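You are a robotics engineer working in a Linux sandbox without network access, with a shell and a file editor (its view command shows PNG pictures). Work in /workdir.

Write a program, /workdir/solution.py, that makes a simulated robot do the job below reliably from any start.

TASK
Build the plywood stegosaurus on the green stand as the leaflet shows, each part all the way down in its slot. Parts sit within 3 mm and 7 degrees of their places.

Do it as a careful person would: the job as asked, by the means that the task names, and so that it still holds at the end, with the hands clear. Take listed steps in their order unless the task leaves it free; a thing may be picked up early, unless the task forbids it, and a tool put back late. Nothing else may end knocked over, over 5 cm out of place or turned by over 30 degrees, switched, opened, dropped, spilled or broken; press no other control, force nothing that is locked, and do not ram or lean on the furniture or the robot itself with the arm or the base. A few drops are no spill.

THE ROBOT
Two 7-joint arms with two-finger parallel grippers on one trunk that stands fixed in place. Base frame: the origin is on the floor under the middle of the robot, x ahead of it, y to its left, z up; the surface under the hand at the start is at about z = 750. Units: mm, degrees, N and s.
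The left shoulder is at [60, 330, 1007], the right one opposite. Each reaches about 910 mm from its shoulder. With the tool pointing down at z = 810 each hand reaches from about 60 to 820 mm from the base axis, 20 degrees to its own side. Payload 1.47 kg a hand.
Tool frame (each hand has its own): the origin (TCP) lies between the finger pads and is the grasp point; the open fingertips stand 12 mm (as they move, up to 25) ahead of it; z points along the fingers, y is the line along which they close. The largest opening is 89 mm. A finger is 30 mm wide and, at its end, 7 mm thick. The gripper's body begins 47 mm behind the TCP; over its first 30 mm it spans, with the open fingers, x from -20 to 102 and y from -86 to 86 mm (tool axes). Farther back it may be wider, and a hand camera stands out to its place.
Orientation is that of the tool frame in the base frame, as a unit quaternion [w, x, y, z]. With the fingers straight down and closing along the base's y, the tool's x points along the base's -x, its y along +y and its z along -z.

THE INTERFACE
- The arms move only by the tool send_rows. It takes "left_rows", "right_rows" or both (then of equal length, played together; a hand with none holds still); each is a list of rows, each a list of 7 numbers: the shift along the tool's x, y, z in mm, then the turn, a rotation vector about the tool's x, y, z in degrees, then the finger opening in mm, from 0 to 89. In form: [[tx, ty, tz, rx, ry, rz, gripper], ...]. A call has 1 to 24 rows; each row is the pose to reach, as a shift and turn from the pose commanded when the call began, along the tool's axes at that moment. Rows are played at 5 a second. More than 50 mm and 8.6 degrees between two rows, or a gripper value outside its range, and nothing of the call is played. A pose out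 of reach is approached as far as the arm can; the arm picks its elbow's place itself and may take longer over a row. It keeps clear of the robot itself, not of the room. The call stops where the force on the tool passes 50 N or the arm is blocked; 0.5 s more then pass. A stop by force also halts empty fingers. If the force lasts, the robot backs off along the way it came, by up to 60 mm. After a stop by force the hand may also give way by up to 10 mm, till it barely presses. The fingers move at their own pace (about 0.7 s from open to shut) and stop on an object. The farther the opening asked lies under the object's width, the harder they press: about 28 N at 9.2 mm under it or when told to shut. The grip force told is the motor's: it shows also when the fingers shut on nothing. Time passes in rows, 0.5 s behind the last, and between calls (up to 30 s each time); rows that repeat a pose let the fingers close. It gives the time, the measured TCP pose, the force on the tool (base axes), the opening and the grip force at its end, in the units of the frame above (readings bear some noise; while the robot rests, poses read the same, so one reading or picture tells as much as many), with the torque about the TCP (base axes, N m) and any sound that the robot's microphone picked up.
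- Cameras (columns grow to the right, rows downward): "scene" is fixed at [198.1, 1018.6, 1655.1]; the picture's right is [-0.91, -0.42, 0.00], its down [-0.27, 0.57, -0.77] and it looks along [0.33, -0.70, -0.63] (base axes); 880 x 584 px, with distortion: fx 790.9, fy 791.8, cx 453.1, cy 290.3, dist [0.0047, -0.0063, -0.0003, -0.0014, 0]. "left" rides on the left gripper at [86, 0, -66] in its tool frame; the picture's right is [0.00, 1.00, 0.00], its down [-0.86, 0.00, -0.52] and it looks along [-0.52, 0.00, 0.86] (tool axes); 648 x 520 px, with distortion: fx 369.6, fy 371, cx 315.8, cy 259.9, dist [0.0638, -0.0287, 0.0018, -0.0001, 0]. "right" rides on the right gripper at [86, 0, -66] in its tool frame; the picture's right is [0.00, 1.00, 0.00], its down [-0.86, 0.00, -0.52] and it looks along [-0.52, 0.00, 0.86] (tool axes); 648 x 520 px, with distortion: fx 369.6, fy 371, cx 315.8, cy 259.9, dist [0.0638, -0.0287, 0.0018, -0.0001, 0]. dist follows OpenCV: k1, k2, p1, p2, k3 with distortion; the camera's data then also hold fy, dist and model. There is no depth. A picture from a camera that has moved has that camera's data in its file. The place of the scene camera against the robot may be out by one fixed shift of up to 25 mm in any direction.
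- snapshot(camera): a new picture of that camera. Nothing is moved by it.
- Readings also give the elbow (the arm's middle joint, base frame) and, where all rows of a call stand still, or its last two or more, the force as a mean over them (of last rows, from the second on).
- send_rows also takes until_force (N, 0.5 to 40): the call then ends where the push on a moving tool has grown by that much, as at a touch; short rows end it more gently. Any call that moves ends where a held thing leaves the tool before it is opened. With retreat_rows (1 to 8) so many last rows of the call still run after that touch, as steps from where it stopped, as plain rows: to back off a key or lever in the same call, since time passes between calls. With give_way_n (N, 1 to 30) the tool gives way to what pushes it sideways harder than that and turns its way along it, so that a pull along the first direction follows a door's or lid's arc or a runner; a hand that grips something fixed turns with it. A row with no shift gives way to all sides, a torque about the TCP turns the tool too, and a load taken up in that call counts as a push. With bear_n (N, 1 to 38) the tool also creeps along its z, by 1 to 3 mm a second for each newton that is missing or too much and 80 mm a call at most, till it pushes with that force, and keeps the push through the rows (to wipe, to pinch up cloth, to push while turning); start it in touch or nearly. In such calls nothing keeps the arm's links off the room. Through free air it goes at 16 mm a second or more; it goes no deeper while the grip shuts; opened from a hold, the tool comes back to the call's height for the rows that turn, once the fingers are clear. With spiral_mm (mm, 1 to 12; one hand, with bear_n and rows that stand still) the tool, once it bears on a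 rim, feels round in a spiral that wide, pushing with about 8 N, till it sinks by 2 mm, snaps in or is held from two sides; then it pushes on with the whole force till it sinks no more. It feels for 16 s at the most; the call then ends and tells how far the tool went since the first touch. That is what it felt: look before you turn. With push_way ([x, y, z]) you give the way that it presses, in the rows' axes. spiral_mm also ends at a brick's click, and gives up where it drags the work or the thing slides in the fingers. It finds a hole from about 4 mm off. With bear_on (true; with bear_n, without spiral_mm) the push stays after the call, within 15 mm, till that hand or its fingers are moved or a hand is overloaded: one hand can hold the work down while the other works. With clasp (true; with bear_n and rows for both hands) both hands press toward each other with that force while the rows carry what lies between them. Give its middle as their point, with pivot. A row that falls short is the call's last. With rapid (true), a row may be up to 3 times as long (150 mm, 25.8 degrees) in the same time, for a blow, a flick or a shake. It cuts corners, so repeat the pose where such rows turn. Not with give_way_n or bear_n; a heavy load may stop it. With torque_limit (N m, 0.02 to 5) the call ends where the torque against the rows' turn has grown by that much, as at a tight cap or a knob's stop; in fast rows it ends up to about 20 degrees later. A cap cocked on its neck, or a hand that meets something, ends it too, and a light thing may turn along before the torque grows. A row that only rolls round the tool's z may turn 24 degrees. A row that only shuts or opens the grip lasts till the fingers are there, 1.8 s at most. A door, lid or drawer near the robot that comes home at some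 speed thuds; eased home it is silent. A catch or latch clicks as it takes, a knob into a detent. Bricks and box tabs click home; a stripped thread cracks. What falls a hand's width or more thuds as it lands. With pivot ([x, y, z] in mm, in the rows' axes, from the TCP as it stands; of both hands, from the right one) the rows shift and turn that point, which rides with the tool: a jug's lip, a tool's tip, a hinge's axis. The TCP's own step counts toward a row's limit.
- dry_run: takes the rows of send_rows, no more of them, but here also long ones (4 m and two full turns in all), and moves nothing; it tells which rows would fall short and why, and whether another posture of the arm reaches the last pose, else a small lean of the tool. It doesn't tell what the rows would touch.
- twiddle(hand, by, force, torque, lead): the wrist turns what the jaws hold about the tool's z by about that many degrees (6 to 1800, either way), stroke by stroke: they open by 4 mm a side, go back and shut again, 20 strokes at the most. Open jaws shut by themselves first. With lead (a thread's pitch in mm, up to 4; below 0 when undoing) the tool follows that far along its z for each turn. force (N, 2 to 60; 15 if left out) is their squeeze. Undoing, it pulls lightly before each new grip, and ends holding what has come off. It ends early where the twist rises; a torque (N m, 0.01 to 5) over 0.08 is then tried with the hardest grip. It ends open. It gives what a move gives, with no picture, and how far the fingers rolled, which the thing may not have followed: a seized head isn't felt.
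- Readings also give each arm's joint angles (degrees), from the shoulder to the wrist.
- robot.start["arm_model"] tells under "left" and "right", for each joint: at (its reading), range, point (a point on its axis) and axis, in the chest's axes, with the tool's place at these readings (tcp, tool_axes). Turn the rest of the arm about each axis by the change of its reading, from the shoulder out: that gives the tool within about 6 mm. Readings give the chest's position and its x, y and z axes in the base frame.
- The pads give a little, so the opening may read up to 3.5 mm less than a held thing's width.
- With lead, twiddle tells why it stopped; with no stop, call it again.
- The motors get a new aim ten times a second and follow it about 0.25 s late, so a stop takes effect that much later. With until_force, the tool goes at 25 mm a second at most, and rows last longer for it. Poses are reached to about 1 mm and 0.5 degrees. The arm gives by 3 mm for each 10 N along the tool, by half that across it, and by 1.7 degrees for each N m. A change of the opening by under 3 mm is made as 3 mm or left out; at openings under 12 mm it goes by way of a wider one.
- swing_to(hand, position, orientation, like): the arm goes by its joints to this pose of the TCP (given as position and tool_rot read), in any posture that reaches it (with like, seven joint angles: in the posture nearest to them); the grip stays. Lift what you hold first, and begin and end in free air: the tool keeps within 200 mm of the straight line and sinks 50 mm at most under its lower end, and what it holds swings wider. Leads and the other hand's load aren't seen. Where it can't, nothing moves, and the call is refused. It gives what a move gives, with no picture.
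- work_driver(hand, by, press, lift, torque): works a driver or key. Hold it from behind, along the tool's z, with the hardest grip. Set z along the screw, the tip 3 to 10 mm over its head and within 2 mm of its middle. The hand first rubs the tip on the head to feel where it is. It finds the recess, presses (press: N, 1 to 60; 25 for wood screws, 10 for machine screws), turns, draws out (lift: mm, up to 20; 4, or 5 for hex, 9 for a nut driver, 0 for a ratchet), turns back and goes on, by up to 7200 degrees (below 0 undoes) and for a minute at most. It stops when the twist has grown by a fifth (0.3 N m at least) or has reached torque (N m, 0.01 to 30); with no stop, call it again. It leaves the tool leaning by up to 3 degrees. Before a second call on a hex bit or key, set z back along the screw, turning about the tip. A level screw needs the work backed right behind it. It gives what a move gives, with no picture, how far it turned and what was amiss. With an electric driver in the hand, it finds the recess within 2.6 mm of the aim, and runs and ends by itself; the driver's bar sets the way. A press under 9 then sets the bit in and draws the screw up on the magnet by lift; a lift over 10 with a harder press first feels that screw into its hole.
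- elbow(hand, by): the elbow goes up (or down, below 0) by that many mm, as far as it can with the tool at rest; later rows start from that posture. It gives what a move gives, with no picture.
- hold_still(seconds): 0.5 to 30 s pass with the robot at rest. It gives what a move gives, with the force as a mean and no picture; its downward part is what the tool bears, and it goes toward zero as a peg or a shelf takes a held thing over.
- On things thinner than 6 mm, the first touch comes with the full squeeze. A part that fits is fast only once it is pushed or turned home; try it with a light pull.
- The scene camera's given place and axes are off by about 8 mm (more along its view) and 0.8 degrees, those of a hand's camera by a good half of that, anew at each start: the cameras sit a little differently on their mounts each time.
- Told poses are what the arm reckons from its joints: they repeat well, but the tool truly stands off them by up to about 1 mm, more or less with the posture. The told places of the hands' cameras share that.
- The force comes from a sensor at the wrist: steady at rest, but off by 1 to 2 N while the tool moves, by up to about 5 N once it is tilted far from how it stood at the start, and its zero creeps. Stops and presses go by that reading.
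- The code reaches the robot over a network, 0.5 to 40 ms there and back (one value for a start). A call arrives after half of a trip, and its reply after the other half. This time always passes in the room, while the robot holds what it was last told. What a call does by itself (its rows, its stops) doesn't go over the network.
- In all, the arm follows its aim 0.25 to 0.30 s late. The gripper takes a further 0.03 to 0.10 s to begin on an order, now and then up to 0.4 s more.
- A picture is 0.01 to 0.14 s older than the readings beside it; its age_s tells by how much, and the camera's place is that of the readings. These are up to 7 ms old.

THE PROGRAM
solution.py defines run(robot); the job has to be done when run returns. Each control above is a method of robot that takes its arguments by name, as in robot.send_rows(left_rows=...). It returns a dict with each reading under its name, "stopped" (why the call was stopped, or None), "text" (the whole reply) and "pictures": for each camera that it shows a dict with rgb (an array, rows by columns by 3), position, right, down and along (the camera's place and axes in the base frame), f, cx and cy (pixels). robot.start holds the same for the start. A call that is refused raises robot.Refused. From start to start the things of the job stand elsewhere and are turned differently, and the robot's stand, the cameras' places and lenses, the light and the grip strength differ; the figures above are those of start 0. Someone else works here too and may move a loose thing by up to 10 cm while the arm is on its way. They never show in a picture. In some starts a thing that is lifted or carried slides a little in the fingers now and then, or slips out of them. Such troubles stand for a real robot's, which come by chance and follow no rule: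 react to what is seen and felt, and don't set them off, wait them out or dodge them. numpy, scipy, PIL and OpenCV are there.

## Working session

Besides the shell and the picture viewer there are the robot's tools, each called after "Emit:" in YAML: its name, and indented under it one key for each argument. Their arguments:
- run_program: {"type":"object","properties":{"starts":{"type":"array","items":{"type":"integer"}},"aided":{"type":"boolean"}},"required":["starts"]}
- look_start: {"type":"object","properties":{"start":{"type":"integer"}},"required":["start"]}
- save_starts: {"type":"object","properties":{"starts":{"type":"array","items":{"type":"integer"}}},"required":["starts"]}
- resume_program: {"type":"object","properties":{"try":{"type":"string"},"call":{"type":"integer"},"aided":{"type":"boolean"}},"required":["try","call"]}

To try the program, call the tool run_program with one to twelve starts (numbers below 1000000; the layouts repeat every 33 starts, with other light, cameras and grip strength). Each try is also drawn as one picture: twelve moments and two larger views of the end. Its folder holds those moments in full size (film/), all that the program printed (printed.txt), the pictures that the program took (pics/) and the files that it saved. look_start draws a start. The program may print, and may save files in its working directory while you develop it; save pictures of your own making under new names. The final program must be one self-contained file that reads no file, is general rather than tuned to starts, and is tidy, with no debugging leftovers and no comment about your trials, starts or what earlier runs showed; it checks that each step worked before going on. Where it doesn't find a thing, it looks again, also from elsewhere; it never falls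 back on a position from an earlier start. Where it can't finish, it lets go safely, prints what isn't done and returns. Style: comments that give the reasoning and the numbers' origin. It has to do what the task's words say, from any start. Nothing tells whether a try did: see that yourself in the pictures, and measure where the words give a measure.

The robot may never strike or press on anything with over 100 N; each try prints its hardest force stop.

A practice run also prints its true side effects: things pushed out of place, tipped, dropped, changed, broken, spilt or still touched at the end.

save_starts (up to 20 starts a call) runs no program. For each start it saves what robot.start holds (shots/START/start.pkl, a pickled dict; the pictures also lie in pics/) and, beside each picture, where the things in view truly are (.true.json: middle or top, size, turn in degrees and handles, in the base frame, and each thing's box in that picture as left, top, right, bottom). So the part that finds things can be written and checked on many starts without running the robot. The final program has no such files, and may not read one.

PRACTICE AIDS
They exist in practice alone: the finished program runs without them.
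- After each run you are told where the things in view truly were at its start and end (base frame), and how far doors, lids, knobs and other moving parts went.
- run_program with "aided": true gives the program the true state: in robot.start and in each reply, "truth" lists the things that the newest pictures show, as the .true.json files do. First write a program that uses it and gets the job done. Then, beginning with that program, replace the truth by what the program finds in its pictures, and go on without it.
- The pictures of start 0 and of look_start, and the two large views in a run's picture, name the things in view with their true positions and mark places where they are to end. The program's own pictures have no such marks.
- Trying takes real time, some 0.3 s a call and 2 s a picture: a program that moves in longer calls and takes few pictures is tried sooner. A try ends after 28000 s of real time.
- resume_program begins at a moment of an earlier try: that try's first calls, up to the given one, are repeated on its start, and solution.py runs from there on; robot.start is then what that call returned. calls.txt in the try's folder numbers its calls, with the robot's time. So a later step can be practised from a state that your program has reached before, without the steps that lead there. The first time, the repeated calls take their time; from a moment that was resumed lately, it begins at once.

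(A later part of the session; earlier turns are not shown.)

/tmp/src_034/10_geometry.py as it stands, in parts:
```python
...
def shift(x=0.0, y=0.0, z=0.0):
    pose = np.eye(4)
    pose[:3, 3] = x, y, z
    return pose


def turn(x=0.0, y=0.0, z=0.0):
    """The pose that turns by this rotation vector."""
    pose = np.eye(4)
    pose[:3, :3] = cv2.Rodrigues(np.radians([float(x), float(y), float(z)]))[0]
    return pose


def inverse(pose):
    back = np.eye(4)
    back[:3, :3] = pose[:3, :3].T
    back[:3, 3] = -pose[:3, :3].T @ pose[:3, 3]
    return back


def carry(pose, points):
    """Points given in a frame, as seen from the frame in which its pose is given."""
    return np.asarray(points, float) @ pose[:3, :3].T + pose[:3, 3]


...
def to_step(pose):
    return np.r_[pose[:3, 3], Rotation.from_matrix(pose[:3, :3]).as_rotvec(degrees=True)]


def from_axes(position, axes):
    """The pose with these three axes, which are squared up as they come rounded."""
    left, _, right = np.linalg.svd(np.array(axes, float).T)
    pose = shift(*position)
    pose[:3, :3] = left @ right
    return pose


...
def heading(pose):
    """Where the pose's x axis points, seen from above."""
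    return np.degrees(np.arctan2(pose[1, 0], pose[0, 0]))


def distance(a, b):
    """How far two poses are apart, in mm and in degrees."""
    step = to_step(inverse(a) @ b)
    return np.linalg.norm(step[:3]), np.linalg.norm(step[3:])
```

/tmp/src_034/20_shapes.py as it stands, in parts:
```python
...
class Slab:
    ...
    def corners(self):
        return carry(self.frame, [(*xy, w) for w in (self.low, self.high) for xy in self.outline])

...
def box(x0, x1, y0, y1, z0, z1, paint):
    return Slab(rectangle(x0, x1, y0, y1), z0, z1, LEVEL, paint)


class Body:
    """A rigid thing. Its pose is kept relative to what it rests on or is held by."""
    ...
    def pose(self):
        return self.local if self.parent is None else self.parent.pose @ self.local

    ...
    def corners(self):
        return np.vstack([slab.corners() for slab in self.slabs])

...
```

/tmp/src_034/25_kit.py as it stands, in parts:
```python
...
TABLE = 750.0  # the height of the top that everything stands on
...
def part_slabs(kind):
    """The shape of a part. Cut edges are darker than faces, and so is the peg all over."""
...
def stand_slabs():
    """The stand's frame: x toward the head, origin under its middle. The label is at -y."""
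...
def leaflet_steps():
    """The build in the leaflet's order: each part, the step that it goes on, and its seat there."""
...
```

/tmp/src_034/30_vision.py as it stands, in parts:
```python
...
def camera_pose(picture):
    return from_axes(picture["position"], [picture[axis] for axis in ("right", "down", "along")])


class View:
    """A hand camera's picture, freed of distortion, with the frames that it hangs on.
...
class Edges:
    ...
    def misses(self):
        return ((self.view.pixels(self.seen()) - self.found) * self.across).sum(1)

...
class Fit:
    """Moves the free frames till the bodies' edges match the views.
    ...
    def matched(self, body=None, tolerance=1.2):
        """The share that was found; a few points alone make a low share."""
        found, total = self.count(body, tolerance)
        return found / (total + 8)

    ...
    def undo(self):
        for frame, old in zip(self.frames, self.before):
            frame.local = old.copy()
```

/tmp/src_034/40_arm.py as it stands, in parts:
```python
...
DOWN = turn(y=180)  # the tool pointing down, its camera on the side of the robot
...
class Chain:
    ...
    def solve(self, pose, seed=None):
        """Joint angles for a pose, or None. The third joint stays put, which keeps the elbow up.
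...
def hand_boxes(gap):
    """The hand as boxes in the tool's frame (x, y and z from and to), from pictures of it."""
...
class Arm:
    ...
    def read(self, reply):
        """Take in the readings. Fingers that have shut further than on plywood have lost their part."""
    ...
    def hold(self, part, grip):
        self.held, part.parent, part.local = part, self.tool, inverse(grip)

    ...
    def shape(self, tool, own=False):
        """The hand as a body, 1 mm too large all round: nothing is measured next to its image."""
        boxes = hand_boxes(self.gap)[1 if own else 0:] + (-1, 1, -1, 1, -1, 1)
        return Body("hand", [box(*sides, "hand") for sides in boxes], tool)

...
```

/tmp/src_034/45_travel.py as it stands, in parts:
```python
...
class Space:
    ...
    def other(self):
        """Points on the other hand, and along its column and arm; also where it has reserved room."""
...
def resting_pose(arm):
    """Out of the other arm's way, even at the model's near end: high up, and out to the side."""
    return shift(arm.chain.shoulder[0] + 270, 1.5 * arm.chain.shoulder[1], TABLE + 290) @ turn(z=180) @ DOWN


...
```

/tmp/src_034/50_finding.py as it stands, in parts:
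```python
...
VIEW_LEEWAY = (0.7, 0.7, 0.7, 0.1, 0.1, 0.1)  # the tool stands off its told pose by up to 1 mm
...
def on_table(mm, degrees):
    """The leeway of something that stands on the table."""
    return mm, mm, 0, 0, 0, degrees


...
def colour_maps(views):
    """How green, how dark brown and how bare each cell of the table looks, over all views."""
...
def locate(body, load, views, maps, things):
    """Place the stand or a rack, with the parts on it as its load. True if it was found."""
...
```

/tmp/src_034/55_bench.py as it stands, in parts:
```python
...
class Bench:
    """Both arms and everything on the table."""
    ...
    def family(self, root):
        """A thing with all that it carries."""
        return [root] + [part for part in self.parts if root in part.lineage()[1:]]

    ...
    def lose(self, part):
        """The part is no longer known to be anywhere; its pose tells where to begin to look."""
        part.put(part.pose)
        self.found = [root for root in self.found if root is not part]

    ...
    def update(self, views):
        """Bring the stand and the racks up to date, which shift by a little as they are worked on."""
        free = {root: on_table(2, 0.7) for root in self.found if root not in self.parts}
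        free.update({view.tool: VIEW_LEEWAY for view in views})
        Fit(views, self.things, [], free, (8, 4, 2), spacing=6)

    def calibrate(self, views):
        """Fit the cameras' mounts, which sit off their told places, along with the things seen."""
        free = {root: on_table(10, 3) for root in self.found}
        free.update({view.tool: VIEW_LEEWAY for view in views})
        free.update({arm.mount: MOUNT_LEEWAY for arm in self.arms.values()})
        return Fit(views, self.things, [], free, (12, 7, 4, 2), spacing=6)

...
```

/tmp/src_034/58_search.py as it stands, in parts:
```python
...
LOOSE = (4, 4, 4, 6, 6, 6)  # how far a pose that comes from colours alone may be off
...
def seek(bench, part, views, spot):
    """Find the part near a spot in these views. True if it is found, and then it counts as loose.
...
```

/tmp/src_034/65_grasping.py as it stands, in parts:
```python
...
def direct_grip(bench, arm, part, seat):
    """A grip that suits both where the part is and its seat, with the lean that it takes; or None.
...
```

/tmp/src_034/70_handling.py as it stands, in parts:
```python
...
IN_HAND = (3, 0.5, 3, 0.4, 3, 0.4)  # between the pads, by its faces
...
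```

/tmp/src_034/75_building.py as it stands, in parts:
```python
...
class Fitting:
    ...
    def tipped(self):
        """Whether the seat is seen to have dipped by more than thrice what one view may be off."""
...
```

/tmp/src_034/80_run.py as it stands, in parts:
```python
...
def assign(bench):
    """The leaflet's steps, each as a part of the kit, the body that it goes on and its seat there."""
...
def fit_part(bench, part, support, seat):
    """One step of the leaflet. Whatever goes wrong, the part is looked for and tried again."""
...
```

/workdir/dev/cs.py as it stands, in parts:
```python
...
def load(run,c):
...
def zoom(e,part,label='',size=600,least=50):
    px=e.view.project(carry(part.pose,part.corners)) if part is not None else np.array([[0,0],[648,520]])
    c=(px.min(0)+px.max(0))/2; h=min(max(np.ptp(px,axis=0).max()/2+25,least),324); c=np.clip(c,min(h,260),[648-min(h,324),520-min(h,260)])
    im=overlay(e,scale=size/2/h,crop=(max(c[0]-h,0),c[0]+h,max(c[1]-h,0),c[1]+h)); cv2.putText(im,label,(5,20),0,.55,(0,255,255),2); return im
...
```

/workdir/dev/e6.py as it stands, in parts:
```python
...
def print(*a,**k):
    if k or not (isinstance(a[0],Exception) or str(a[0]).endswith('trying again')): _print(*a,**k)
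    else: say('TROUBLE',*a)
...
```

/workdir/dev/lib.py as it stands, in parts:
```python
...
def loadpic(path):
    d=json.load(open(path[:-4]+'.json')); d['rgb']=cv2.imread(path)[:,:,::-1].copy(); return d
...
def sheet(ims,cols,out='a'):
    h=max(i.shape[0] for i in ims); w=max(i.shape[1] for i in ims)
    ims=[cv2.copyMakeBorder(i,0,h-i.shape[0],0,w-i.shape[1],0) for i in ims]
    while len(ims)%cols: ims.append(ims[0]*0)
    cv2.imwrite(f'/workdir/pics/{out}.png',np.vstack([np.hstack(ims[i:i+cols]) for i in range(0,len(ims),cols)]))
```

View /workdir/pics/a.png

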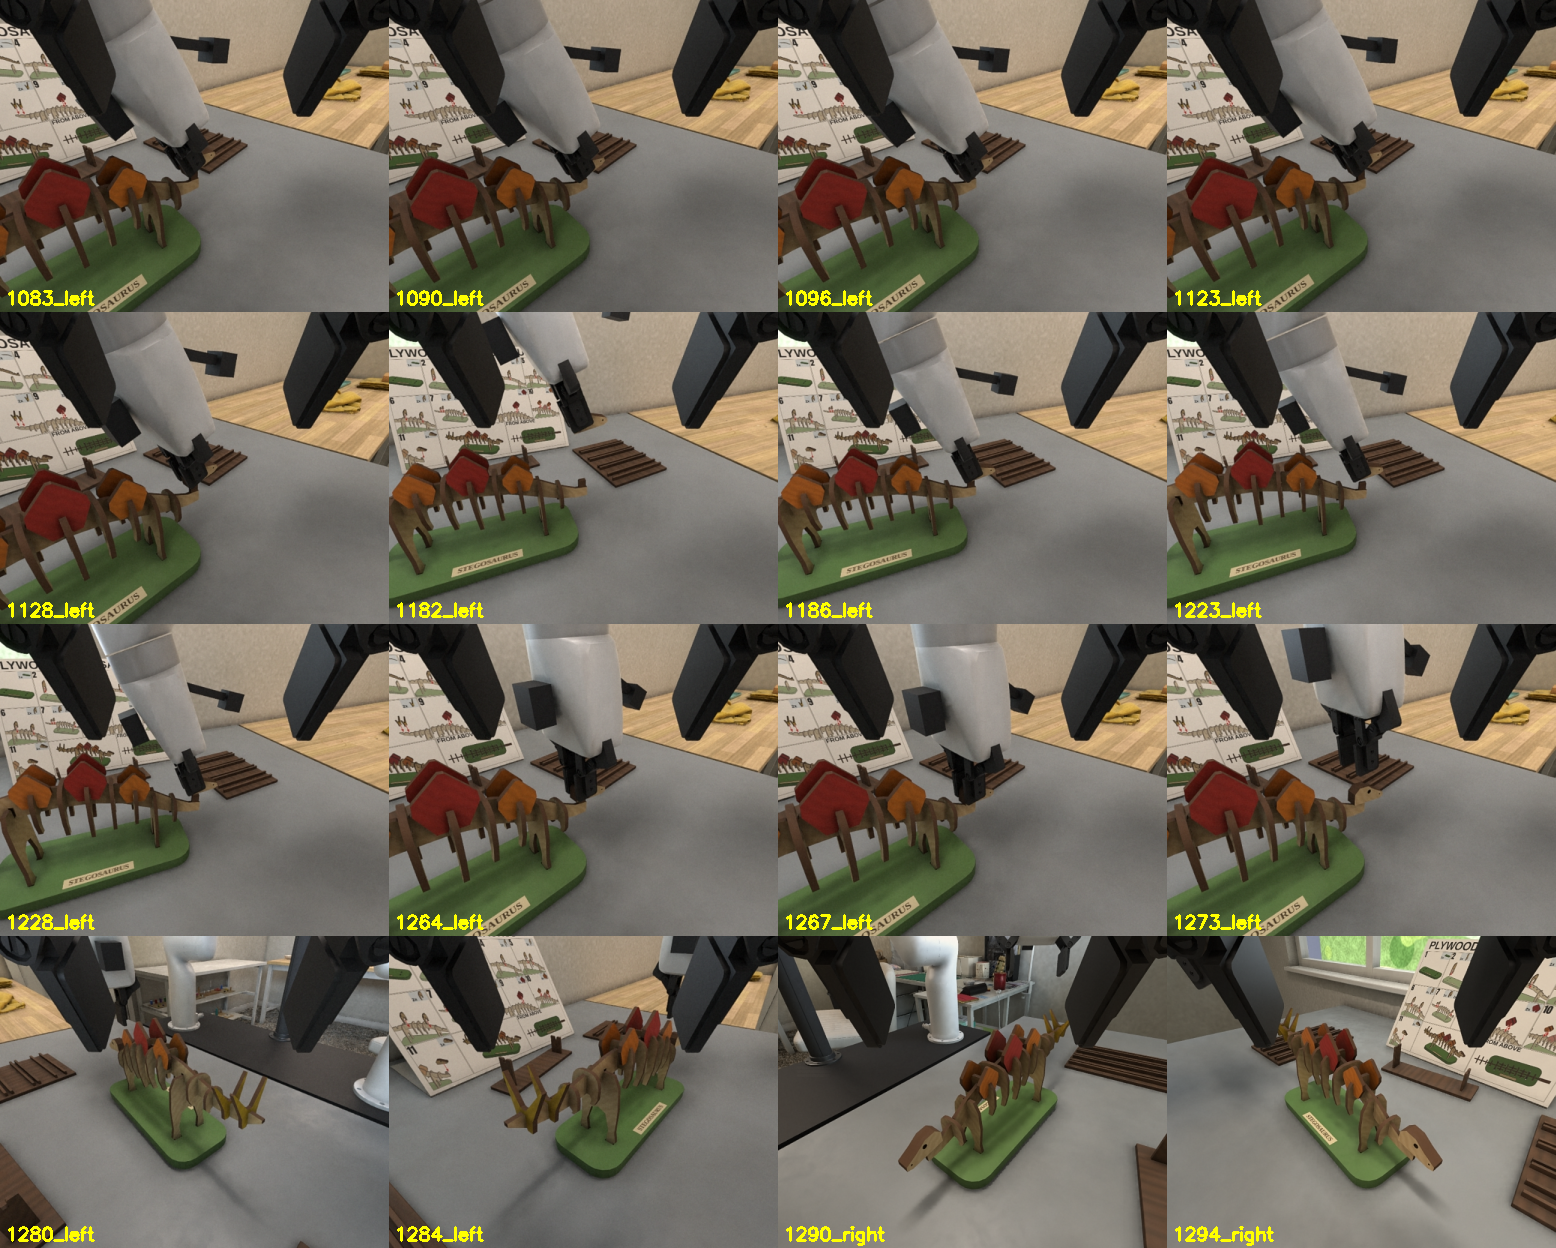

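```bash
cd /workdir && cat dev/lib.py | head -40; cat runs/036_start1003/pics/1280_left.json; cat > dev/meas.py <<'P'
"""exec: measure(run, picture numbers or None for the last four, stand (x,y,yaw)) -> independent fit of each part to its seat"""
exec(open('/workdir/dev/lib.py').read())
import json,os
def jview(f):
    p=json.load(open(f[:-4]+'.json')); p['rgb']=cv2.imread(f)[:,:,::-1].copy()
    side='left' if 'left' in f else 'right'
    local=from_axes((86,0,-66),[(0,1,0),(-.857,0,-.515),(-.515,0,.857)])
    v=View(p,camera_pose(p)@inverse(local),Body('mount',local=local))
    v.hands=[Body('hand',[box(*s,'hand') for s in hand_boxes(88.7)[1:]+(-2,2,-2,2,-2,2)],v.tool)]
    return v
def model(x,y,yaw,upto=99):
    stand=Body('stand',stand_slabs(),local=shift(x,y,TABLE)@turn(z=yaw)); parts=[]
    for kind,on,seat in leaflet_steps()[:upto]: parts.append(Body(kind,part_slabs(kind),stand if on is None else parts[on],seat))
    return stand,parts
def pics_of(run,ns=None):
    fs=sorted(glob.glob(f'/workdir/runs/{run}/pics/*.png'),key=lambda f:int(os.path.basename(f).split('_')[0]))
    return fs[-4:] if ns is None else [f for f in fs if int(os.path.basename(f).split('_')[0]) in ns]
def measure(run,ns,place):
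    views=[jview(f) for f in pics_of(run,ns)]; stand,parts=model(*place); seats=[p.pose for p in parts]
    for lee,reach in (((5,5,8,.6,.6,.6),(20,12,8,4)),((2,2,3,.3,.3,.3),(6,3,2))):
        Fit(views,[stand]+parts,[],{v.tool:lee for v in views},reach)
    free={**{v.tool:(2,2,3,.3,.3,.3) for v in views},**{p:(2,2,3,3,3,3) for p in parts}}
    fit=Fit(views,[stand]+parts,[],free,(10,6,3,2))
    out=[]
    for p,s in zip(parts,seats):
        mid=(p.corners.min(0)+p.corners.max(0))/2
        out.append((p.name,np.linalg.norm(carry(p.pose,mid)-carry(s,mid)),distance(s,p.pose)[1],fit.matched(p),to_step(inverse(s)@p.pose)))
    return out,fit,views,stand,parts
P
cat > /tmp/m1.py <<'P'
exec(open('/workdir/dev/meas.py').read())
out,fit,views,stand,parts=measure('036_start1003',[1280,1284,1290,1294],(449,43,-95))
for o in out: print(o[0].ljust(12),'%.1f mm %.1f deg match %.2f'%o[1:4],np.round(o[4],1))
P
OMP_NUM_THREADS=1 python3 /tmp/m1.py
```

```text
import glob, json, sys, os, time, pickle
for _f in sorted(glob.glob("/workdir/src/[0-9]*.py")) if not os.environ.get("SRC") else [os.environ["SRC"]]:
    exec(compile(open(_f).read().split("import pickle, time, traceback")[0],_f,'exec'),globals())
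np.set_printoptions(precision=2,suppress=True,linewidth=170)
NOMINAL=from_axes([86.4,0,-65.6],[[0,1,0],[-0.856,0,-0.517],[-0.517,0,0.856]])
def loadpic(path):
    d=json.load(open(path[:-4]+'.json')); d['rgb']=cv2.imread(path)[:,:,::-1].copy(); return d
def picpath(run,n): return sorted(glob.glob(f'/workdir/runs/{run:03d}_*/pics/{n:03d}_[lr]*.png'))[0]
def start_mount(s,h):
    st=pickle.load(open(f'/workdir/shots/{s}/start.pkl','rb')); m=st['arm_model'][h]; p=st['pictures'][h]
    tool=from_axes(st['chest position'],st['chest axes'])@from_axes(m['tcp'],m['tool_axes'])
    return inverse(tool)@from_axes(p['position'],[p[k] for k in ('right','down','along')])
def overlay(edges,scale=2,crop=None,flip=True,fingers=False):
    v=edges.view; im=cv2.resize(v.rgb[:,:,::-1],None,fx=scale,fy=scale,interpolation=cv2.INTER_CUBIC)
    px=v.pixels(edges.seen()); ms=edges.misses() if edges.found is not None else np.zeros(len(px))
    st=edges.strength if edges.strength is not None else np.ones(len(px))
    for p,m,s in zip(px,ms,st):
        col=(0,0,255) if s==0 else (0,255,0) if abs(m)<0.6 else (0,255,255) if abs(m)<1.2 else (255,0,255)
        cv2.circle(im,tuple(np.rint(((p+0.5)*scale-0.5)*8).astype(int).tolist()),8,col,-1,cv2.LINE_AA,3)
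    if fingers:
        v.enter()
        for sl in v.eye.fingers.slabs:
            q=v.project(carry(v.eye.fingers.pose,sl.corners())); n=len(q)//2
            for part in (q[:n],q[n:]): cv2.polylines(im,[np.rint((part+0.5)*scale).astype(np.int32)],True,(255,255,0),1)
    if crop: im=im[int(crop[2]*scale):int(crop[3]*scale),int(crop[0]*scale):int(crop[1]*scale)]
    return im[::-1,::-1].copy() if flip else im
def sheet(ims,cols,out='a'):
    h=max(i.shape[0] for i in ims); w=max(i.shape[1] for i in ims)
    ims=[cv2.copyMakeBorder(i,0,h-i.shape[0],0,w-i.shape[1],0) for i in ims]
    while len(ims)%cols: ims.append(ims[0]*0)
    cv2.imwrite(f'/workdir/pics/{out}.png',np.vstack([np.hstack(ims[i:i+cols]) for i in range(0,len(ims),cols)]))
{"position": [632.5, 326.8, 1028.9], "right": [0.7042, -0.71, 0.0009], "down": [-0.4112, -0.4067, 0.8158], "along": [-0.5788, -0.5748, -0.5784], "f": 369.6, "cx": 315.8, "cy": 259.9, "fy": 371.0, "dist": [0.0638, -0.0287, 0.0018, -0.0001, 0], "model": "radial", "age_s": 0.025}hind leg     7.5 mm 2.9 deg match 0.81 [ 1.4 -4.2 -7.2 -2.9 -0.4 -0.3]
foreleg      4.4 mm 1.6 deg match 0.79 [-0.1 -3.2  4.  -1.5 -0.1 -0.4]
backbone     5.6 mm 0.9 deg match 0.61 [ 1.   0.7  5.   0.2  0.7 -0.6]
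long rib     5.1 mm 0.7 deg match 0.58 [ 0.8 -1.3  4.8  0.6 -0.4 -0. ]
plain rib    5.3 mm 0.5 deg match 0.66 [ 0.3 -1.1  5.2  0.4 -0.1 -0.2]
plain rib    5.1 mm 1.2 deg match 0.68 [ 0.7 -0.5  5.   0.8  0.1 -0.9]
short rib    5.5 mm 0.9 deg match 0.75 [ 0.2 -1.3  5.3  0.5 -0.1  0.8]
short rib    6.9 mm 1.4 deg match 0.61 [ 1.  -0.8  6.7  1.   0.  -1. ]
wide ring    3.9 mm 0.8 deg match 0.80 [-0.5 -1.   3.7  0.6  0.2 -0.5]
wide ring    6.2 mm 1.6 deg match 0.59 [ 1.4 -1.4  5.9  1.2 -1.1 -0.2]
narrow ring  6.7 mm 1.3 deg match 0.51 [ 1.1 -1.9  6.2  1.1 -0.6  0.3]
spike fork   7.6 mm 0.2 deg match 0.65 [ 2.1 -1.5  7.1  0.2  0.  -0.1]
spike fork   7.7 mm 0.3 deg match 0.63 [ 2.2 -2.   7.1  0.2 -0.1 -0.2]
large plate  4.9 mm 0.4 deg match 0.83 [-1.9 -0.2  4.5 -0.  -0.2  0.4]
large plate  5.1 mm 0.9 deg match 0.81 [-1.8 -1.1  4.6 -0.6 -0.3 -0.5]
small plate  5.4 mm 0.6 deg match 0.82 [-1.2 -0.2  5.3 -0.2 -0.1  0.5]
small plate  5.6 mm 1.1 deg match 0.85 [-1.8 -0.1  5.2 -0.5 -0.6  0.7]
small plate  6.9 mm 1.5 deg match 0.74 [-2.4 -0.   6.4  0.9 -0.4 -1.1]
small plate  6.5 mm 1.0 deg match 0.75 [-0.9 -1.   6.3 -0.3 -0.9 -0.3]
skull        3.1 mm 4.4 deg match 0.88 [ 0.3 -0.8  3.6  0.2  4.4 -0.6]
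```

```bash
cd /workdir && cat > /tmp/m2.py <<'P'
exec(open('/workdir/dev/meas.py').read())
def spine_at(ns,upto):
    views=[jview(f) for f in pics_of('036_start1003',ns)]; stand,parts=model(449,43,-95,upto)
    Fit(views,[stand],parts,{v.tool:(6,6,8,.6,.6,.6) for v in views},(20,12,8,4,2))
    best=None; seat=parts[2].local.copy()
    for tilt in (0,2,4,6):
        parts[2].local=seat@shift(84,0,31)@turn(y=tilt)@shift(-84,0,-31)
        f=Fit(views,[stand]+parts,[],{**{v.tool:(1,1,1,.1,.1,.1) for v in views},parts[2]:(3,1,5,1,3,1),parts[0]:(.3,.3,1,2,.3,.3),parts[1]:(.3,.3,1,2,.3,.3)},(10,6,3,2))
        r=(f.matched(),to_step(inverse(seat)@parts[2].local),carry(inverse(seat)@parts[2].local,[(-84,0,45),(84,0,31)])-[(-84,0,45),(84,0,31)]); f.undo()
        if best is None or r[0]>best[0]: best=r
    print(ns,'%.2f'%best[0],best[1],'hind',best[2][0],'fore',best[2][1])
spine_at([1280,1284,1290,1294],20)
for n in (1074,1078,1083,1090,1096,1102,1108,1111,1116,1119,1123,1128,1134,1137,1140,1145,1148,1151,1156,1159,1165,1168,1173,1176,1182,1186,1192,1195,1198,1206,1211,1214,1219,1223,1228,1233,1242,1247,1252,1258,1261,1264,1267,1273): spine_at([n],19)
P
OMP_NUM_THREADS=1 python3 /tmp/m2.py
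```

```text
[1280, 1284, 1290, 1294] 0.86 [ 1.85  0.26  8.77 -0.24  5.49 -0.05] hind [ 6.54  0.54 16.59] fore [4.43 0.29 0.59]
[1074] 0.84 [-2.62 -3.23  5.89 -1.24  0.   -0.05] hind [-2.62 -2.18  5.89] fore [-2.62 -2.64  5.88]
[1078] 0.82 [-2.51 -3.13  5.63 -1.14  0.03 -0.09] hind [-2.48 -2.11  5.66] fore [-2.49 -2.64  5.59]
[1083] 0.82 [-2.41 -3.1   5.48 -1.09  0.02 -0.07] hind [-2.4  -2.13  5.5 ] fore [-2.4  -2.61  5.45]
[1090] 0.83 [-3.68 -3.64  5.2  -1.75 -0.02 -0.16] hind [-3.69 -2.04  5.16] fore [-3.69 -2.93  5.22]
[1096] 0.82 [-3.72 -3.24  5.57 -1.16 -0.03 -0.06] hind [-3.74 -2.25  5.51] fore [-3.74 -2.69  5.61]
[1102] 0.83 [-3.49 -3.68  5.67 -1.35  0.02 -0.08] hind [-3.47 -2.51  5.69] fore [-3.48 -3.06  5.63]
[1108] 0.82 [-3.18 -3.99  6.39 -1.33  0.39  0.08] hind [-2.87 -3.05  6.95] fore [-2.97 -3.17  5.8 ]
[1111] 0.82 [-3.88 -3.52  8.83 -1.34  2.25 -0.09] hind [-2.04 -2.3  12.08] fore [-2.72 -2.96  5.5 ]
[1116] 0.75 [-4.67 -2.9   5.18 -1.75  0.11 -0.29] hind [-4.58 -1.09  5.31] fore [-4.61 -2.38  5.01]
[1119] 0.81 [-5.98 -3.26  7.87 -1.39  1.75  0.01] hind [-4.57 -2.15 10.4 ] fore [-5.07 -2.53  5.28]
[1123] 0.84 [-2.58 -3.48  5.53 -1.1   0.02 -0.06] hind [-2.56 -2.52  5.54] fore [-2.57 -2.98  5.5 ]
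[1128] 0.83 [-2.68 -3.58  5.66 -1.11  0.04  0.01] hind [-2.65 -2.71  5.7 ] fore [-2.66 -2.97  5.6 ]
[1134] 0.83 [-2.11 -3.15  5.58 -1.11  0.19 -0.09] hind [-1.95 -2.15  5.85] fore [-2.   -2.68  5.29]
[1137] 0.83 [-3.02 -3.59  7.89 -0.93  1.72  0.3 ] hind [-1.64 -3.28 10.39] fore [-2.14 -2.66  5.35]
[1140] 0.82 [-2.55 -2.8  12.65 -1.08  5.   -0.36] hind [ 1.7  -1.37 19.79] fore [-0.17 -2.81  5.21]
[1145] 0.82 [-1.73 -2.82  6.03 -1.03  0.48 -0.03] hind [-1.35 -1.96  6.72] fore [-1.48 -2.3   5.33]
[1148] 0.81 [-2.1  -2.73  8.07 -1.03  1.79 -0.03] hind [-0.66 -1.85 10.66] fore [-1.17 -2.24  5.43]
[1151] 0.82 [-2.96 -2.5  12.54 -1.1   4.76 -0.12] hind [ 1.06 -1.41 19.35] fore [-0.68 -2.15  5.47]
[1156] 0.81 [-1.56 -3.13  5.56 -1.42  0.15 -0.04] hind [-1.44 -1.95  5.77] fore [-1.47 -2.43  5.33]
[1159] 0.80 [-3.18 -3.16  7.38 -1.52  1.66 -0.13] hind [-1.84 -1.74  9.78] fore [-2.31 -2.57  4.93]
[1165] 0.82 [-0.89 -3.07  5.78 -1.21  0.46 -0.12] hind [-0.53 -1.93  6.45] fore [-0.65 -2.61  5.1 ]
[1168] 0.82 [-1.93 -2.76  8.3  -0.88  2.   -0.03] hind [-0.31 -2.   11.19] fore [-0.9  -2.36  5.35]
[1173] 0.80 [-2.98 -3.21  5.73 -1.31  0.45  0.03] hind [-2.63 -2.22  6.38] fore [-2.74 -2.45  5.06]
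[1176] 0.80 [-3.22 -3.05  8.09 -1.33  1.96 -0.04] hind [-1.63 -1.91 10.92] fore [-2.21 -2.43  5.19]
[1182] 0.87 [ 0.17 -1.38  1.65  0.16  0.37  0.07] hind [ 0.46 -1.61  2.19] fore [ 0.37 -1.36  1.11]
[1186] 0.86 [ 0.17 -1.44  1.72  0.16  0.41  0.13] hind [ 0.5  -1.76  2.32] fore [ 0.39 -1.33  1.11]
[1192] 0.86 [ 0.96 -1.45  1.88  0.18  0.34  0.03] hind [ 1.24 -1.63  2.39] fore [ 1.15 -1.51  1.38]
[1195] 0.87 [ 0.5  -1.49  2.28  0.2   0.68  0.27] hind [ 1.05 -2.04  3.28] fore [ 0.87 -1.2   1.27]
[1198] 0.85 [ 0.5  -1.54  4.75 -0.    2.43  0.14] hind [ 2.48 -1.75  8.27] fore [ 1.73 -1.33  1.16]
[1206] 0.85 [ 2.63 -1.88  9.59  0.34  5.59 -0.23] hind [ 7.42 -1.83 17.56] fore [ 5.25 -2.39  1.25]
[1211] 0.85 [ 2.55 -1.54  9.69  0.06  5.64  0.16] hind [ 7.38 -1.81 17.72] fore [ 5.19 -1.33  1.29]
[1214] 0.85 [ 1.73 -1.59  9.66  0.08  5.62  0.1 ] hind [ 6.54 -1.79 17.67] fore [ 4.36 -1.48  1.29]
[1219] 0.86 [ 2.57 -1.48  9.56  0.1   5.62  0.08] hind [ 7.39 -1.69 17.57] fore [ 5.21 -1.4   1.18]
[1223] 0.86 [ 2.59 -1.63  9.65  0.02  5.59  0.07] hind [ 7.37 -1.75 17.62] fore [ 5.21 -1.53  1.32]
[1228] 0.87 [ 2.58 -1.66  9.69  0.08  5.62  0.12] hind [ 7.39 -1.9  17.7 ] fore [ 5.21 -1.51  1.31]
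[1233] 0.89 [ 2.58 -1.65  9.68  0.1   5.63  0.15] hind [ 7.4  -1.94 17.71] fore [ 5.22 -1.48  1.29]
[1242] 0.82 [-0.5  -3.   13.73 -1.05  5.28 -0.19] hind [ 4.   -1.83 21.27] fore [ 2.   -2.79  5.86]
[1247] 0.81 [-0.38 -2.91 13.55 -1.06  5.24 -0.2 ] hind [ 4.07 -1.73 21.02] fore [ 2.09 -2.7   5.76]
[1252] 0.81 [-0.41 -2.99 13.71 -1.09  5.3  -0.16] hind [ 4.1  -1.83 21.26] fore [ 2.09 -2.71  5.81]
[1258] 0.81 [-0.91 -3.01 13.71 -1.08  5.24 -0.25] hind [ 3.56 -1.73 21.18] fore [ 1.57 -2.88  5.91]
[1261] 0.81 [-0.49 -2.95 13.74 -1.1   5.3  -0.14] hind [ 4.02 -1.81 21.3 ] fore [ 2.01 -2.63  5.85]
[1264] 0.82 [-1.05 -2.72 13.35 -1.08  5.25 -0.15] hind [ 3.43 -1.59 20.85] fore [ 1.44 -2.44  5.53]
[1267] 0.81 [-0.81 -2.77 13.49 -1.04  5.29 -0.13] hind [ 3.69 -1.7  21.03] fore [ 1.68 -2.48  5.62]
[1273] 0.81 [-0.7  -2.88 13.73 -1.15  5.31 -0.09] hind [ 3.82 -1.77 21.29] fore [ 1.8  -2.48  5.82]
```

```bash
cd /workdir
cat > /tmp/z.py <<'P'
exec(open('/workdir/dev/meas.py').read())
ims=[]
for n,c in ((1083,(325,280)),(1096,(325,280)),(1111,(325,280)),(1186,(325,280)),(1198,(325,280)),(1206,(325,280)),(1247,(325,280)),(1264,(325,280))):
    im=cv2.imread(pics_of('036_start1003',[n])[0])[::-1,::-1]; im=im[c[1]-60:c[1]+50,c[0]-55:c[0]+55]; im=cv2.resize(im,None,fx=3.5,fy=3.5,interpolation=cv2.INTER_CUBIC); im=(255*(im/255.)**.6).astype(np.uint8); cv2.putText(im,str(n),(5,20),0,.6,(0,255,255),2); ims.append(im)
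for n in (1062,1085,1188,1249):
    im=cv2.imread(pics_of('036_start1003',[n])[0])[::-1,::-1]; im=im[0:385,140:525].copy(); cv2.putText(im,str(n),(5,20),0,.6,(0,255,255),2); ims.append(im)
sheet(ims,4)
P
python3 /tmp/z.py
```

```text
(no output)
```

View /workdir/pics/a.png

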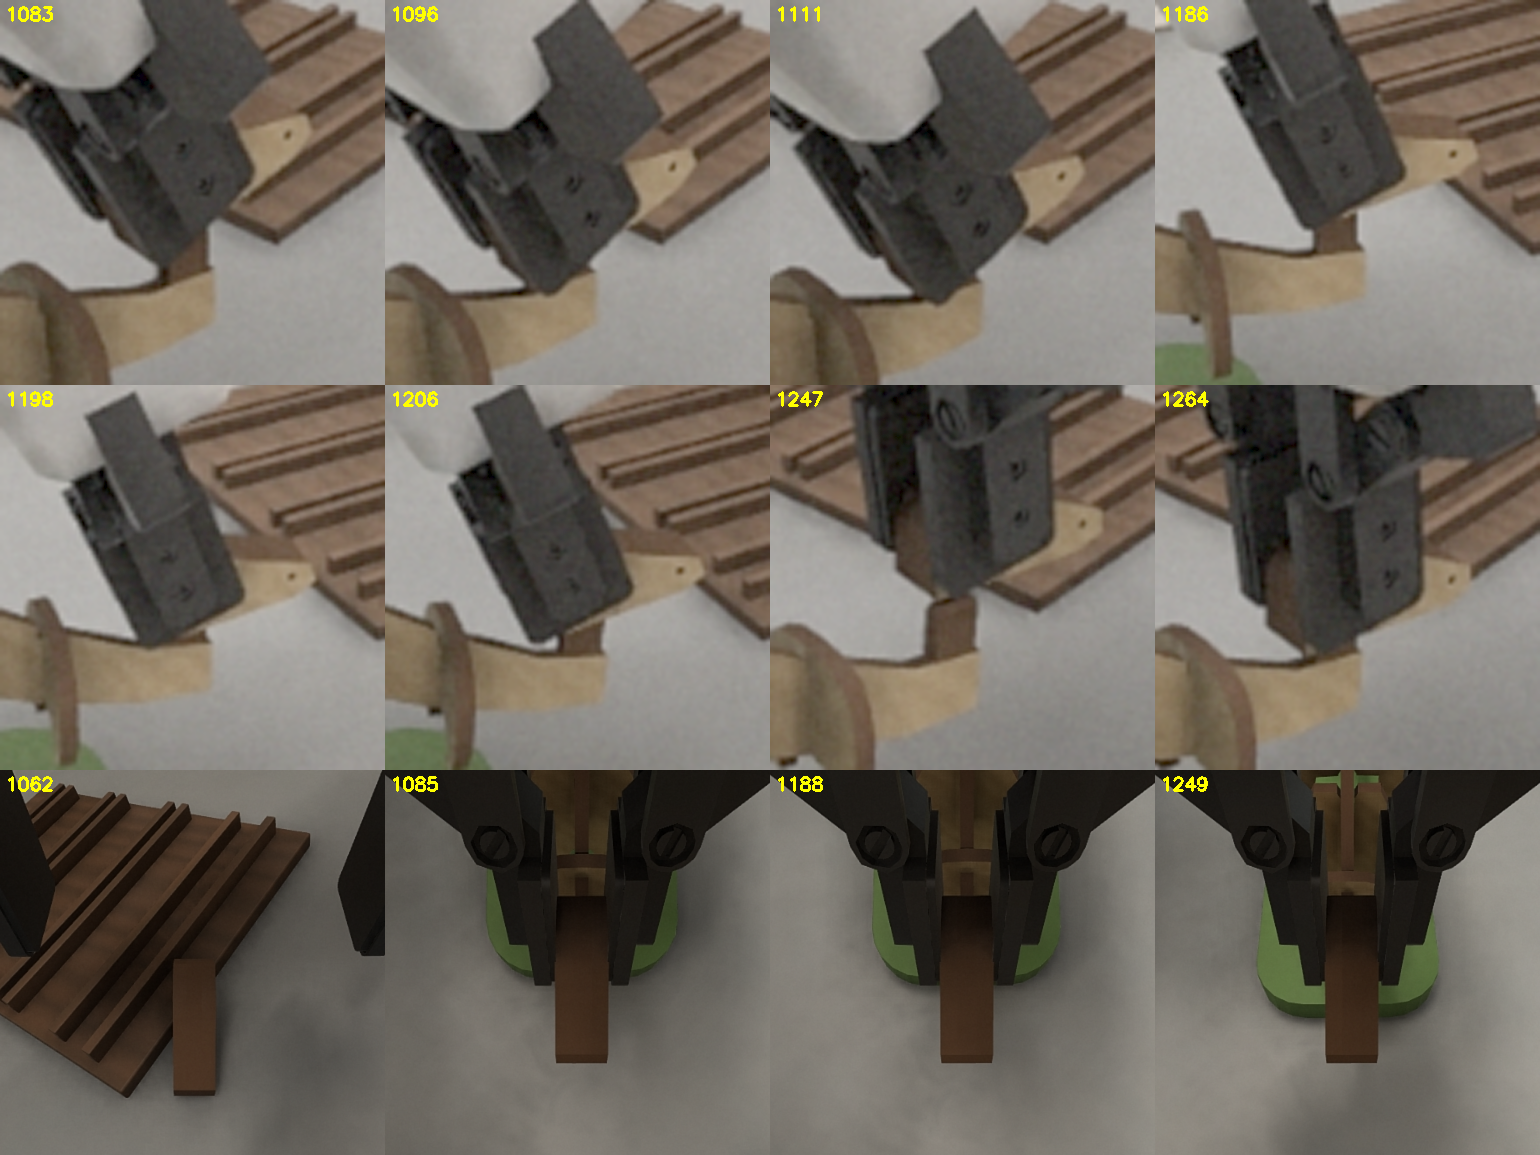

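Emit:
save_starts:
  starts: [1003]

```text
shots/1003: start.pkl, pics/000_scene.true.json, pics/000_right.true.json, pics/000_left.true.json
```

```bash
cd /workdir; python3 - <<'P'
import glob,os,json
fs=sorted(glob.glob('/workdir/runs/036_start1003/pics/*.json'),key=lambda f:int(os.path.basename(f).split('_')[0]))
print(' '.join(os.path.basename(f)[:-5].replace('_left','L').replace('_right','R') for f in fs[:45]))
P
cat dev/harness.py | head -120
```

```text
000L 000_scene 000R 005L 010R 014L 022R 027R 032R 038R 044R 049R 069L 085R 101L 105L 110L 116L 121L 127L 134R 139R 145R 150R 156R 163L 167L 180R 184R 186L 191R 193L 198R 200L 206L 212L 227R 231R 233L 242R 244L 248R 250L 256L 262L


import pickle, time, traceback
np.set_printoptions(precision=2,suppress=True,linewidth=200)
class Recorder:
    def __init__(s,robot):
        s.r=robot; s.start=robot.start; s.Refused=robot.Refused; s.log=[]; s.truth=None; s.skip=False; s.t=0
    def __getattr__(s,name):
        def call(**kw):
            try: out=getattr(s.r,name)(**kw)
            except s.Refused as e:
                s.log.append((name,kw,str(e))); raise
            slim=dict(out)
            if 'truth' in out: s.truth=out['truth']
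            s.t=out.get('t',s.t)
            if out.get('pictures'): slim['pictures']={k:dict(v,rgb=None) for k,v in out['pictures'].items()}
            if s.skip: s.skip=False; return out
            s.log.append((name,kw,slim)); return out
        return call
REC=None
LOG=None
def say(*a): print(f'[{len(REC.log)} {REC.t:.0f}s]',*a,file=LOG,flush=True)
def P(T): return np.r_[T[:3,3],to_step(turn(z=-heading(T))@T)[3:5],heading(T)]
job=run
def run(robot):
    global REC,LOG
    if type(robot).__name__!='Replay': LOG=open('log.txt','w')
    REC=Recorder(robot); t0=time.time(); c0=time.process_time()
    try: main(REC)
    except Exception as e: traceback.print_exc(file=LOG); print('ERROR',repr(e))
    finally:
        print('real %.0f cpu %.0f'%(time.time()-t0,time.process_time()-c0))
        if type(robot).__name__!='Replay': pickle.dump((dict(robot.start,pictures={k:dict(v,rgb=None) for k,v in robot.start.get('pictures',{}).items()}),REC.log),open('rec.pkl','wb'))
```

```bash
cd /workdir && cat > /tmp/r1.py <<'P'
exec(open('/workdir/dev/meas.py').read())
RUN='036_start1003'
class R: start=pickle.load(open('/workdir/shots/1003/start.pkl','rb'))
b=Bench(R); told={s:a.mount.local.copy() for s,a in b.arms.items()}
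def V(n,gap=88.7,other=None,ogap=88.7):
    f=pics_of(RUN,[n])[0]; side='left' if 'left' in f else 'right'; a=b.arms[side]; p=loadpic(f)
    a.pose=camera_pose(p)@inverse(told[side]); a.tool.local=a.pose; a.gap=gap
    v=View(p,a.pose,a.mount); v.hands=[a.shape(v.tool,own=True)]
    if other is not None: a.other.gap=ogap; v.hands.append(a.other.shape(Body('tool',local=other)))
    return v
def tool(n): return camera_pose(loadpic(pics_of(RUN,[n])[0]))@inverse(told['right'])
sv=[V(n) for n in (5,10,14,22)]; maps=colour_maps(sv)
for root in [b.stand,*b.racks.values()]:
    print(root.name,locate(root,b.family(root)[1:],sv,maps,b.things)); b.found.append(root)
b.calibrate(sv); b.stand.local=shift(449,43,TABLE)@turn(z=-95)
f=b.calibrate([V(n) for n in (105,110,116,121,127,134,139,145,150,156)]); print(f.matched(),b.stand.pose[:3,3])
steps=assign(b)
for p,s,seat in steps[:-1]: p.parent,p.local=s,seat.copy()
skull=steps[-1][0]
P
cat > /tmp/r2.py <<'P'
exec(open('/tmp/r1.py').read())
vs=[V(n) for n in (1037,1042,1047,1052,1057)]; b.update(vs)
r=b.racks['plate rack'].pose@shift(0,-80,25)
print(seek(b,skull,vs,r[:3,3])); 
def P(T): return np.r_[T[:3,3],to_step(turn(z=-heading(T))@T)[3:5],heading(T)]
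print('skull',P(skull.pose)); print('tool 1062',P(tool(1062)@DOWN))
for n in (1080,1085,1125,1188,1235,1249,1269): print(n,P(tool(n)@DOWN))
pickle.dump(skull.pose,open('/tmp/sk.pkl','wb'))
fit=Fit(vs,[skull],b.things,{skull:LOOSE},(3,2),spacing=3); print(fit.matched())
exec(open('/workdir/dev/cs.py').read().split('def zoom')[1].split('def view_at')[0].join(['def zoom','']))
sheet([zoom(e,skull,size=300) for e in fit.edges],5)
P
OMP_NUM_THREADS=1 python3 /tmp/r2.py
```

```text
stand True
bone rack True
plate rack True
holder True
0.906819847995449 [449.87  44.14 750.  ]
True
skull [ 507.07 -265.71  756.93  -14.24    9.5   127.53]
tool 1062 [ 493.24 -274.95  817.83   13.8     0.21  -50.32]
1080 [437.99 -89.75 879.22  -0.24  27.51  84.94]
1085 [438.37 -93.27 879.23   0.49  25.37  85.28]
1125 [438.93 -93.62 880.07   0.6   24.21  85.58]
1188 [437.45 -99.41 880.04   0.09  20.8   84.88]
1235 [ 442.47 -104.04  874.98    3.8    14.63   86.19]
1249 [ 437.67 -113.76  879.55   -0.17    5.55   84.76]
1269 [ 437.27 -108.45  862.14   -0.      4.27   84.8 ]
0.9012459489095757
```

View /workdir/pics/a.png

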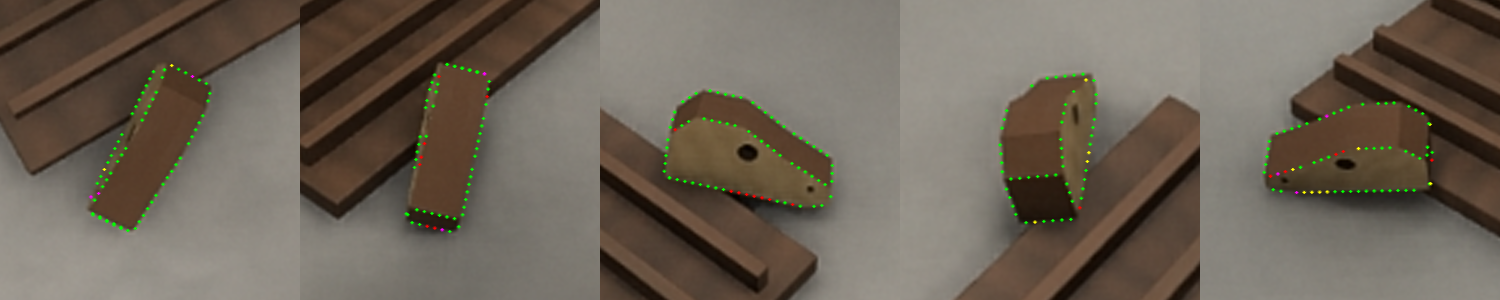

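```bash
cd /workdir && cat > /tmp/r3.py <<'P'
exec(open('/tmp/r1.py').read())
exec(open('/workdir/dev/cs.py').read().split('def zoom')[1].split('def view_at')[0].join(['def zoom','']))
def P(T): return np.r_[T[:3,3],to_step(turn(z=-heading(T))@T)[3:5],heading(T)]
vs=[V(n) for n in (1037,1042,1047,1052,1057)]; b.update(vs)
skull.local=pickle.load(open('/tmp/sk.pkl','rb')); b.found.append(skull); arm=b.arms['right']
seat=steps[-1][1].pose@steps[-1][2]
for a in b.arms.values(): a.joints=a.chain.solve(resting_pose(a)); a.pose=resting_pose(a)
grip,lean=direct_grip(b,arm,skull,seat); print('grip',P(grip.tips@DOWN),lean)
b.lose(skull); arm.hold(skull,grip.tool); true=skull.local.copy()
ims=[]
for l,r in ((1078,1080),(1083,1085),(1186,1188),(1247,1249)):
    own=V(r,15); w=V(l,other=own.told,ogap=15); views=[w,own]; arm.pose=own.told; arm.tool.local=own.told
    for name,start in (('true',true),('as used',inverse(own.told)@shift(z=20)@seat)):
        skull.local=start.copy(); skull.parent=own.tool
        free={**{v.tool:VIEW_LEEWAY for v in views},skull:IN_HAND,b.stand:on_table(2,.5)}
        f=Fit(views,b.family(b.stand)+[skull],b.things,free,(10,6,3,2))
        per=[]
        for e in f.edges:
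            wt=e.trust*(e.owner==e.bodies.index(skull)); per.append((round(wt@((e.strength>0)&(np.abs(e.misses())<1.2)),1),round(wt.sum(),1)))
        print(l,name,'%.2f'%f.matched(skull),[tuple(map(float,p)) for p in per],to_step(inverse(true)@skull.local))
        if l in(1078,1186): ims+=[zoom(e,skull,name,size=370,least=40) for e in f.edges]
        f.undo()
sheet(ims,4)
P
OMP_NUM_THREADS=1 python3 /tmp/r3.py
```

```text
stand True
bone rack True
plate rack True
holder True
0.906819847995449 [449.87  44.14 750.  ]
grip [   0.    0.    8.    0.   10. -180.] 0
1078 true 0.79 [(4.7, 4.7), (46.0, 51.7)] [ 0.01 -0.79  0.75  0.11 -0.47 -0.22]
1078 as used 0.65 [(3.0, 5.7), (48.8, 65.8)] [ 2.51 -0.91  5.93 -0.13 15.28 -0.01]
1083 true 0.78 [(3.3, 3.3), (46.0, 51.7)] [ 0.01 -0.79  0.74  0.11 -0.42 -0.22]
1083 as used 0.57 [(1.0, 4.7), (47.0, 72.0)] [ 2.25 -0.86  5.39  0.49 14.24  0.03]
1186 true 0.81 [(12.5, 12.5), (46.0, 51.7)] [-0.04 -0.78  0.78  0.12 -0.26 -0.19]
1186 as used 0.79 [(7.9, 11.4), (46.0, 48.9)] [-0.62 -0.96  5.35  0.17 10.14  0.17]
1247 true 0.84 [(2.8, 6.0), (54.9, 54.9)] [-0.05 -0.77  0.97  0.12 -0.12 -0.2 ]
1247 as used 0.42 [(0.3, 6.7), (19.0, 31.0)] [-8.09 -1.39  4.76 -0.28 -2.62  0.66]
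```

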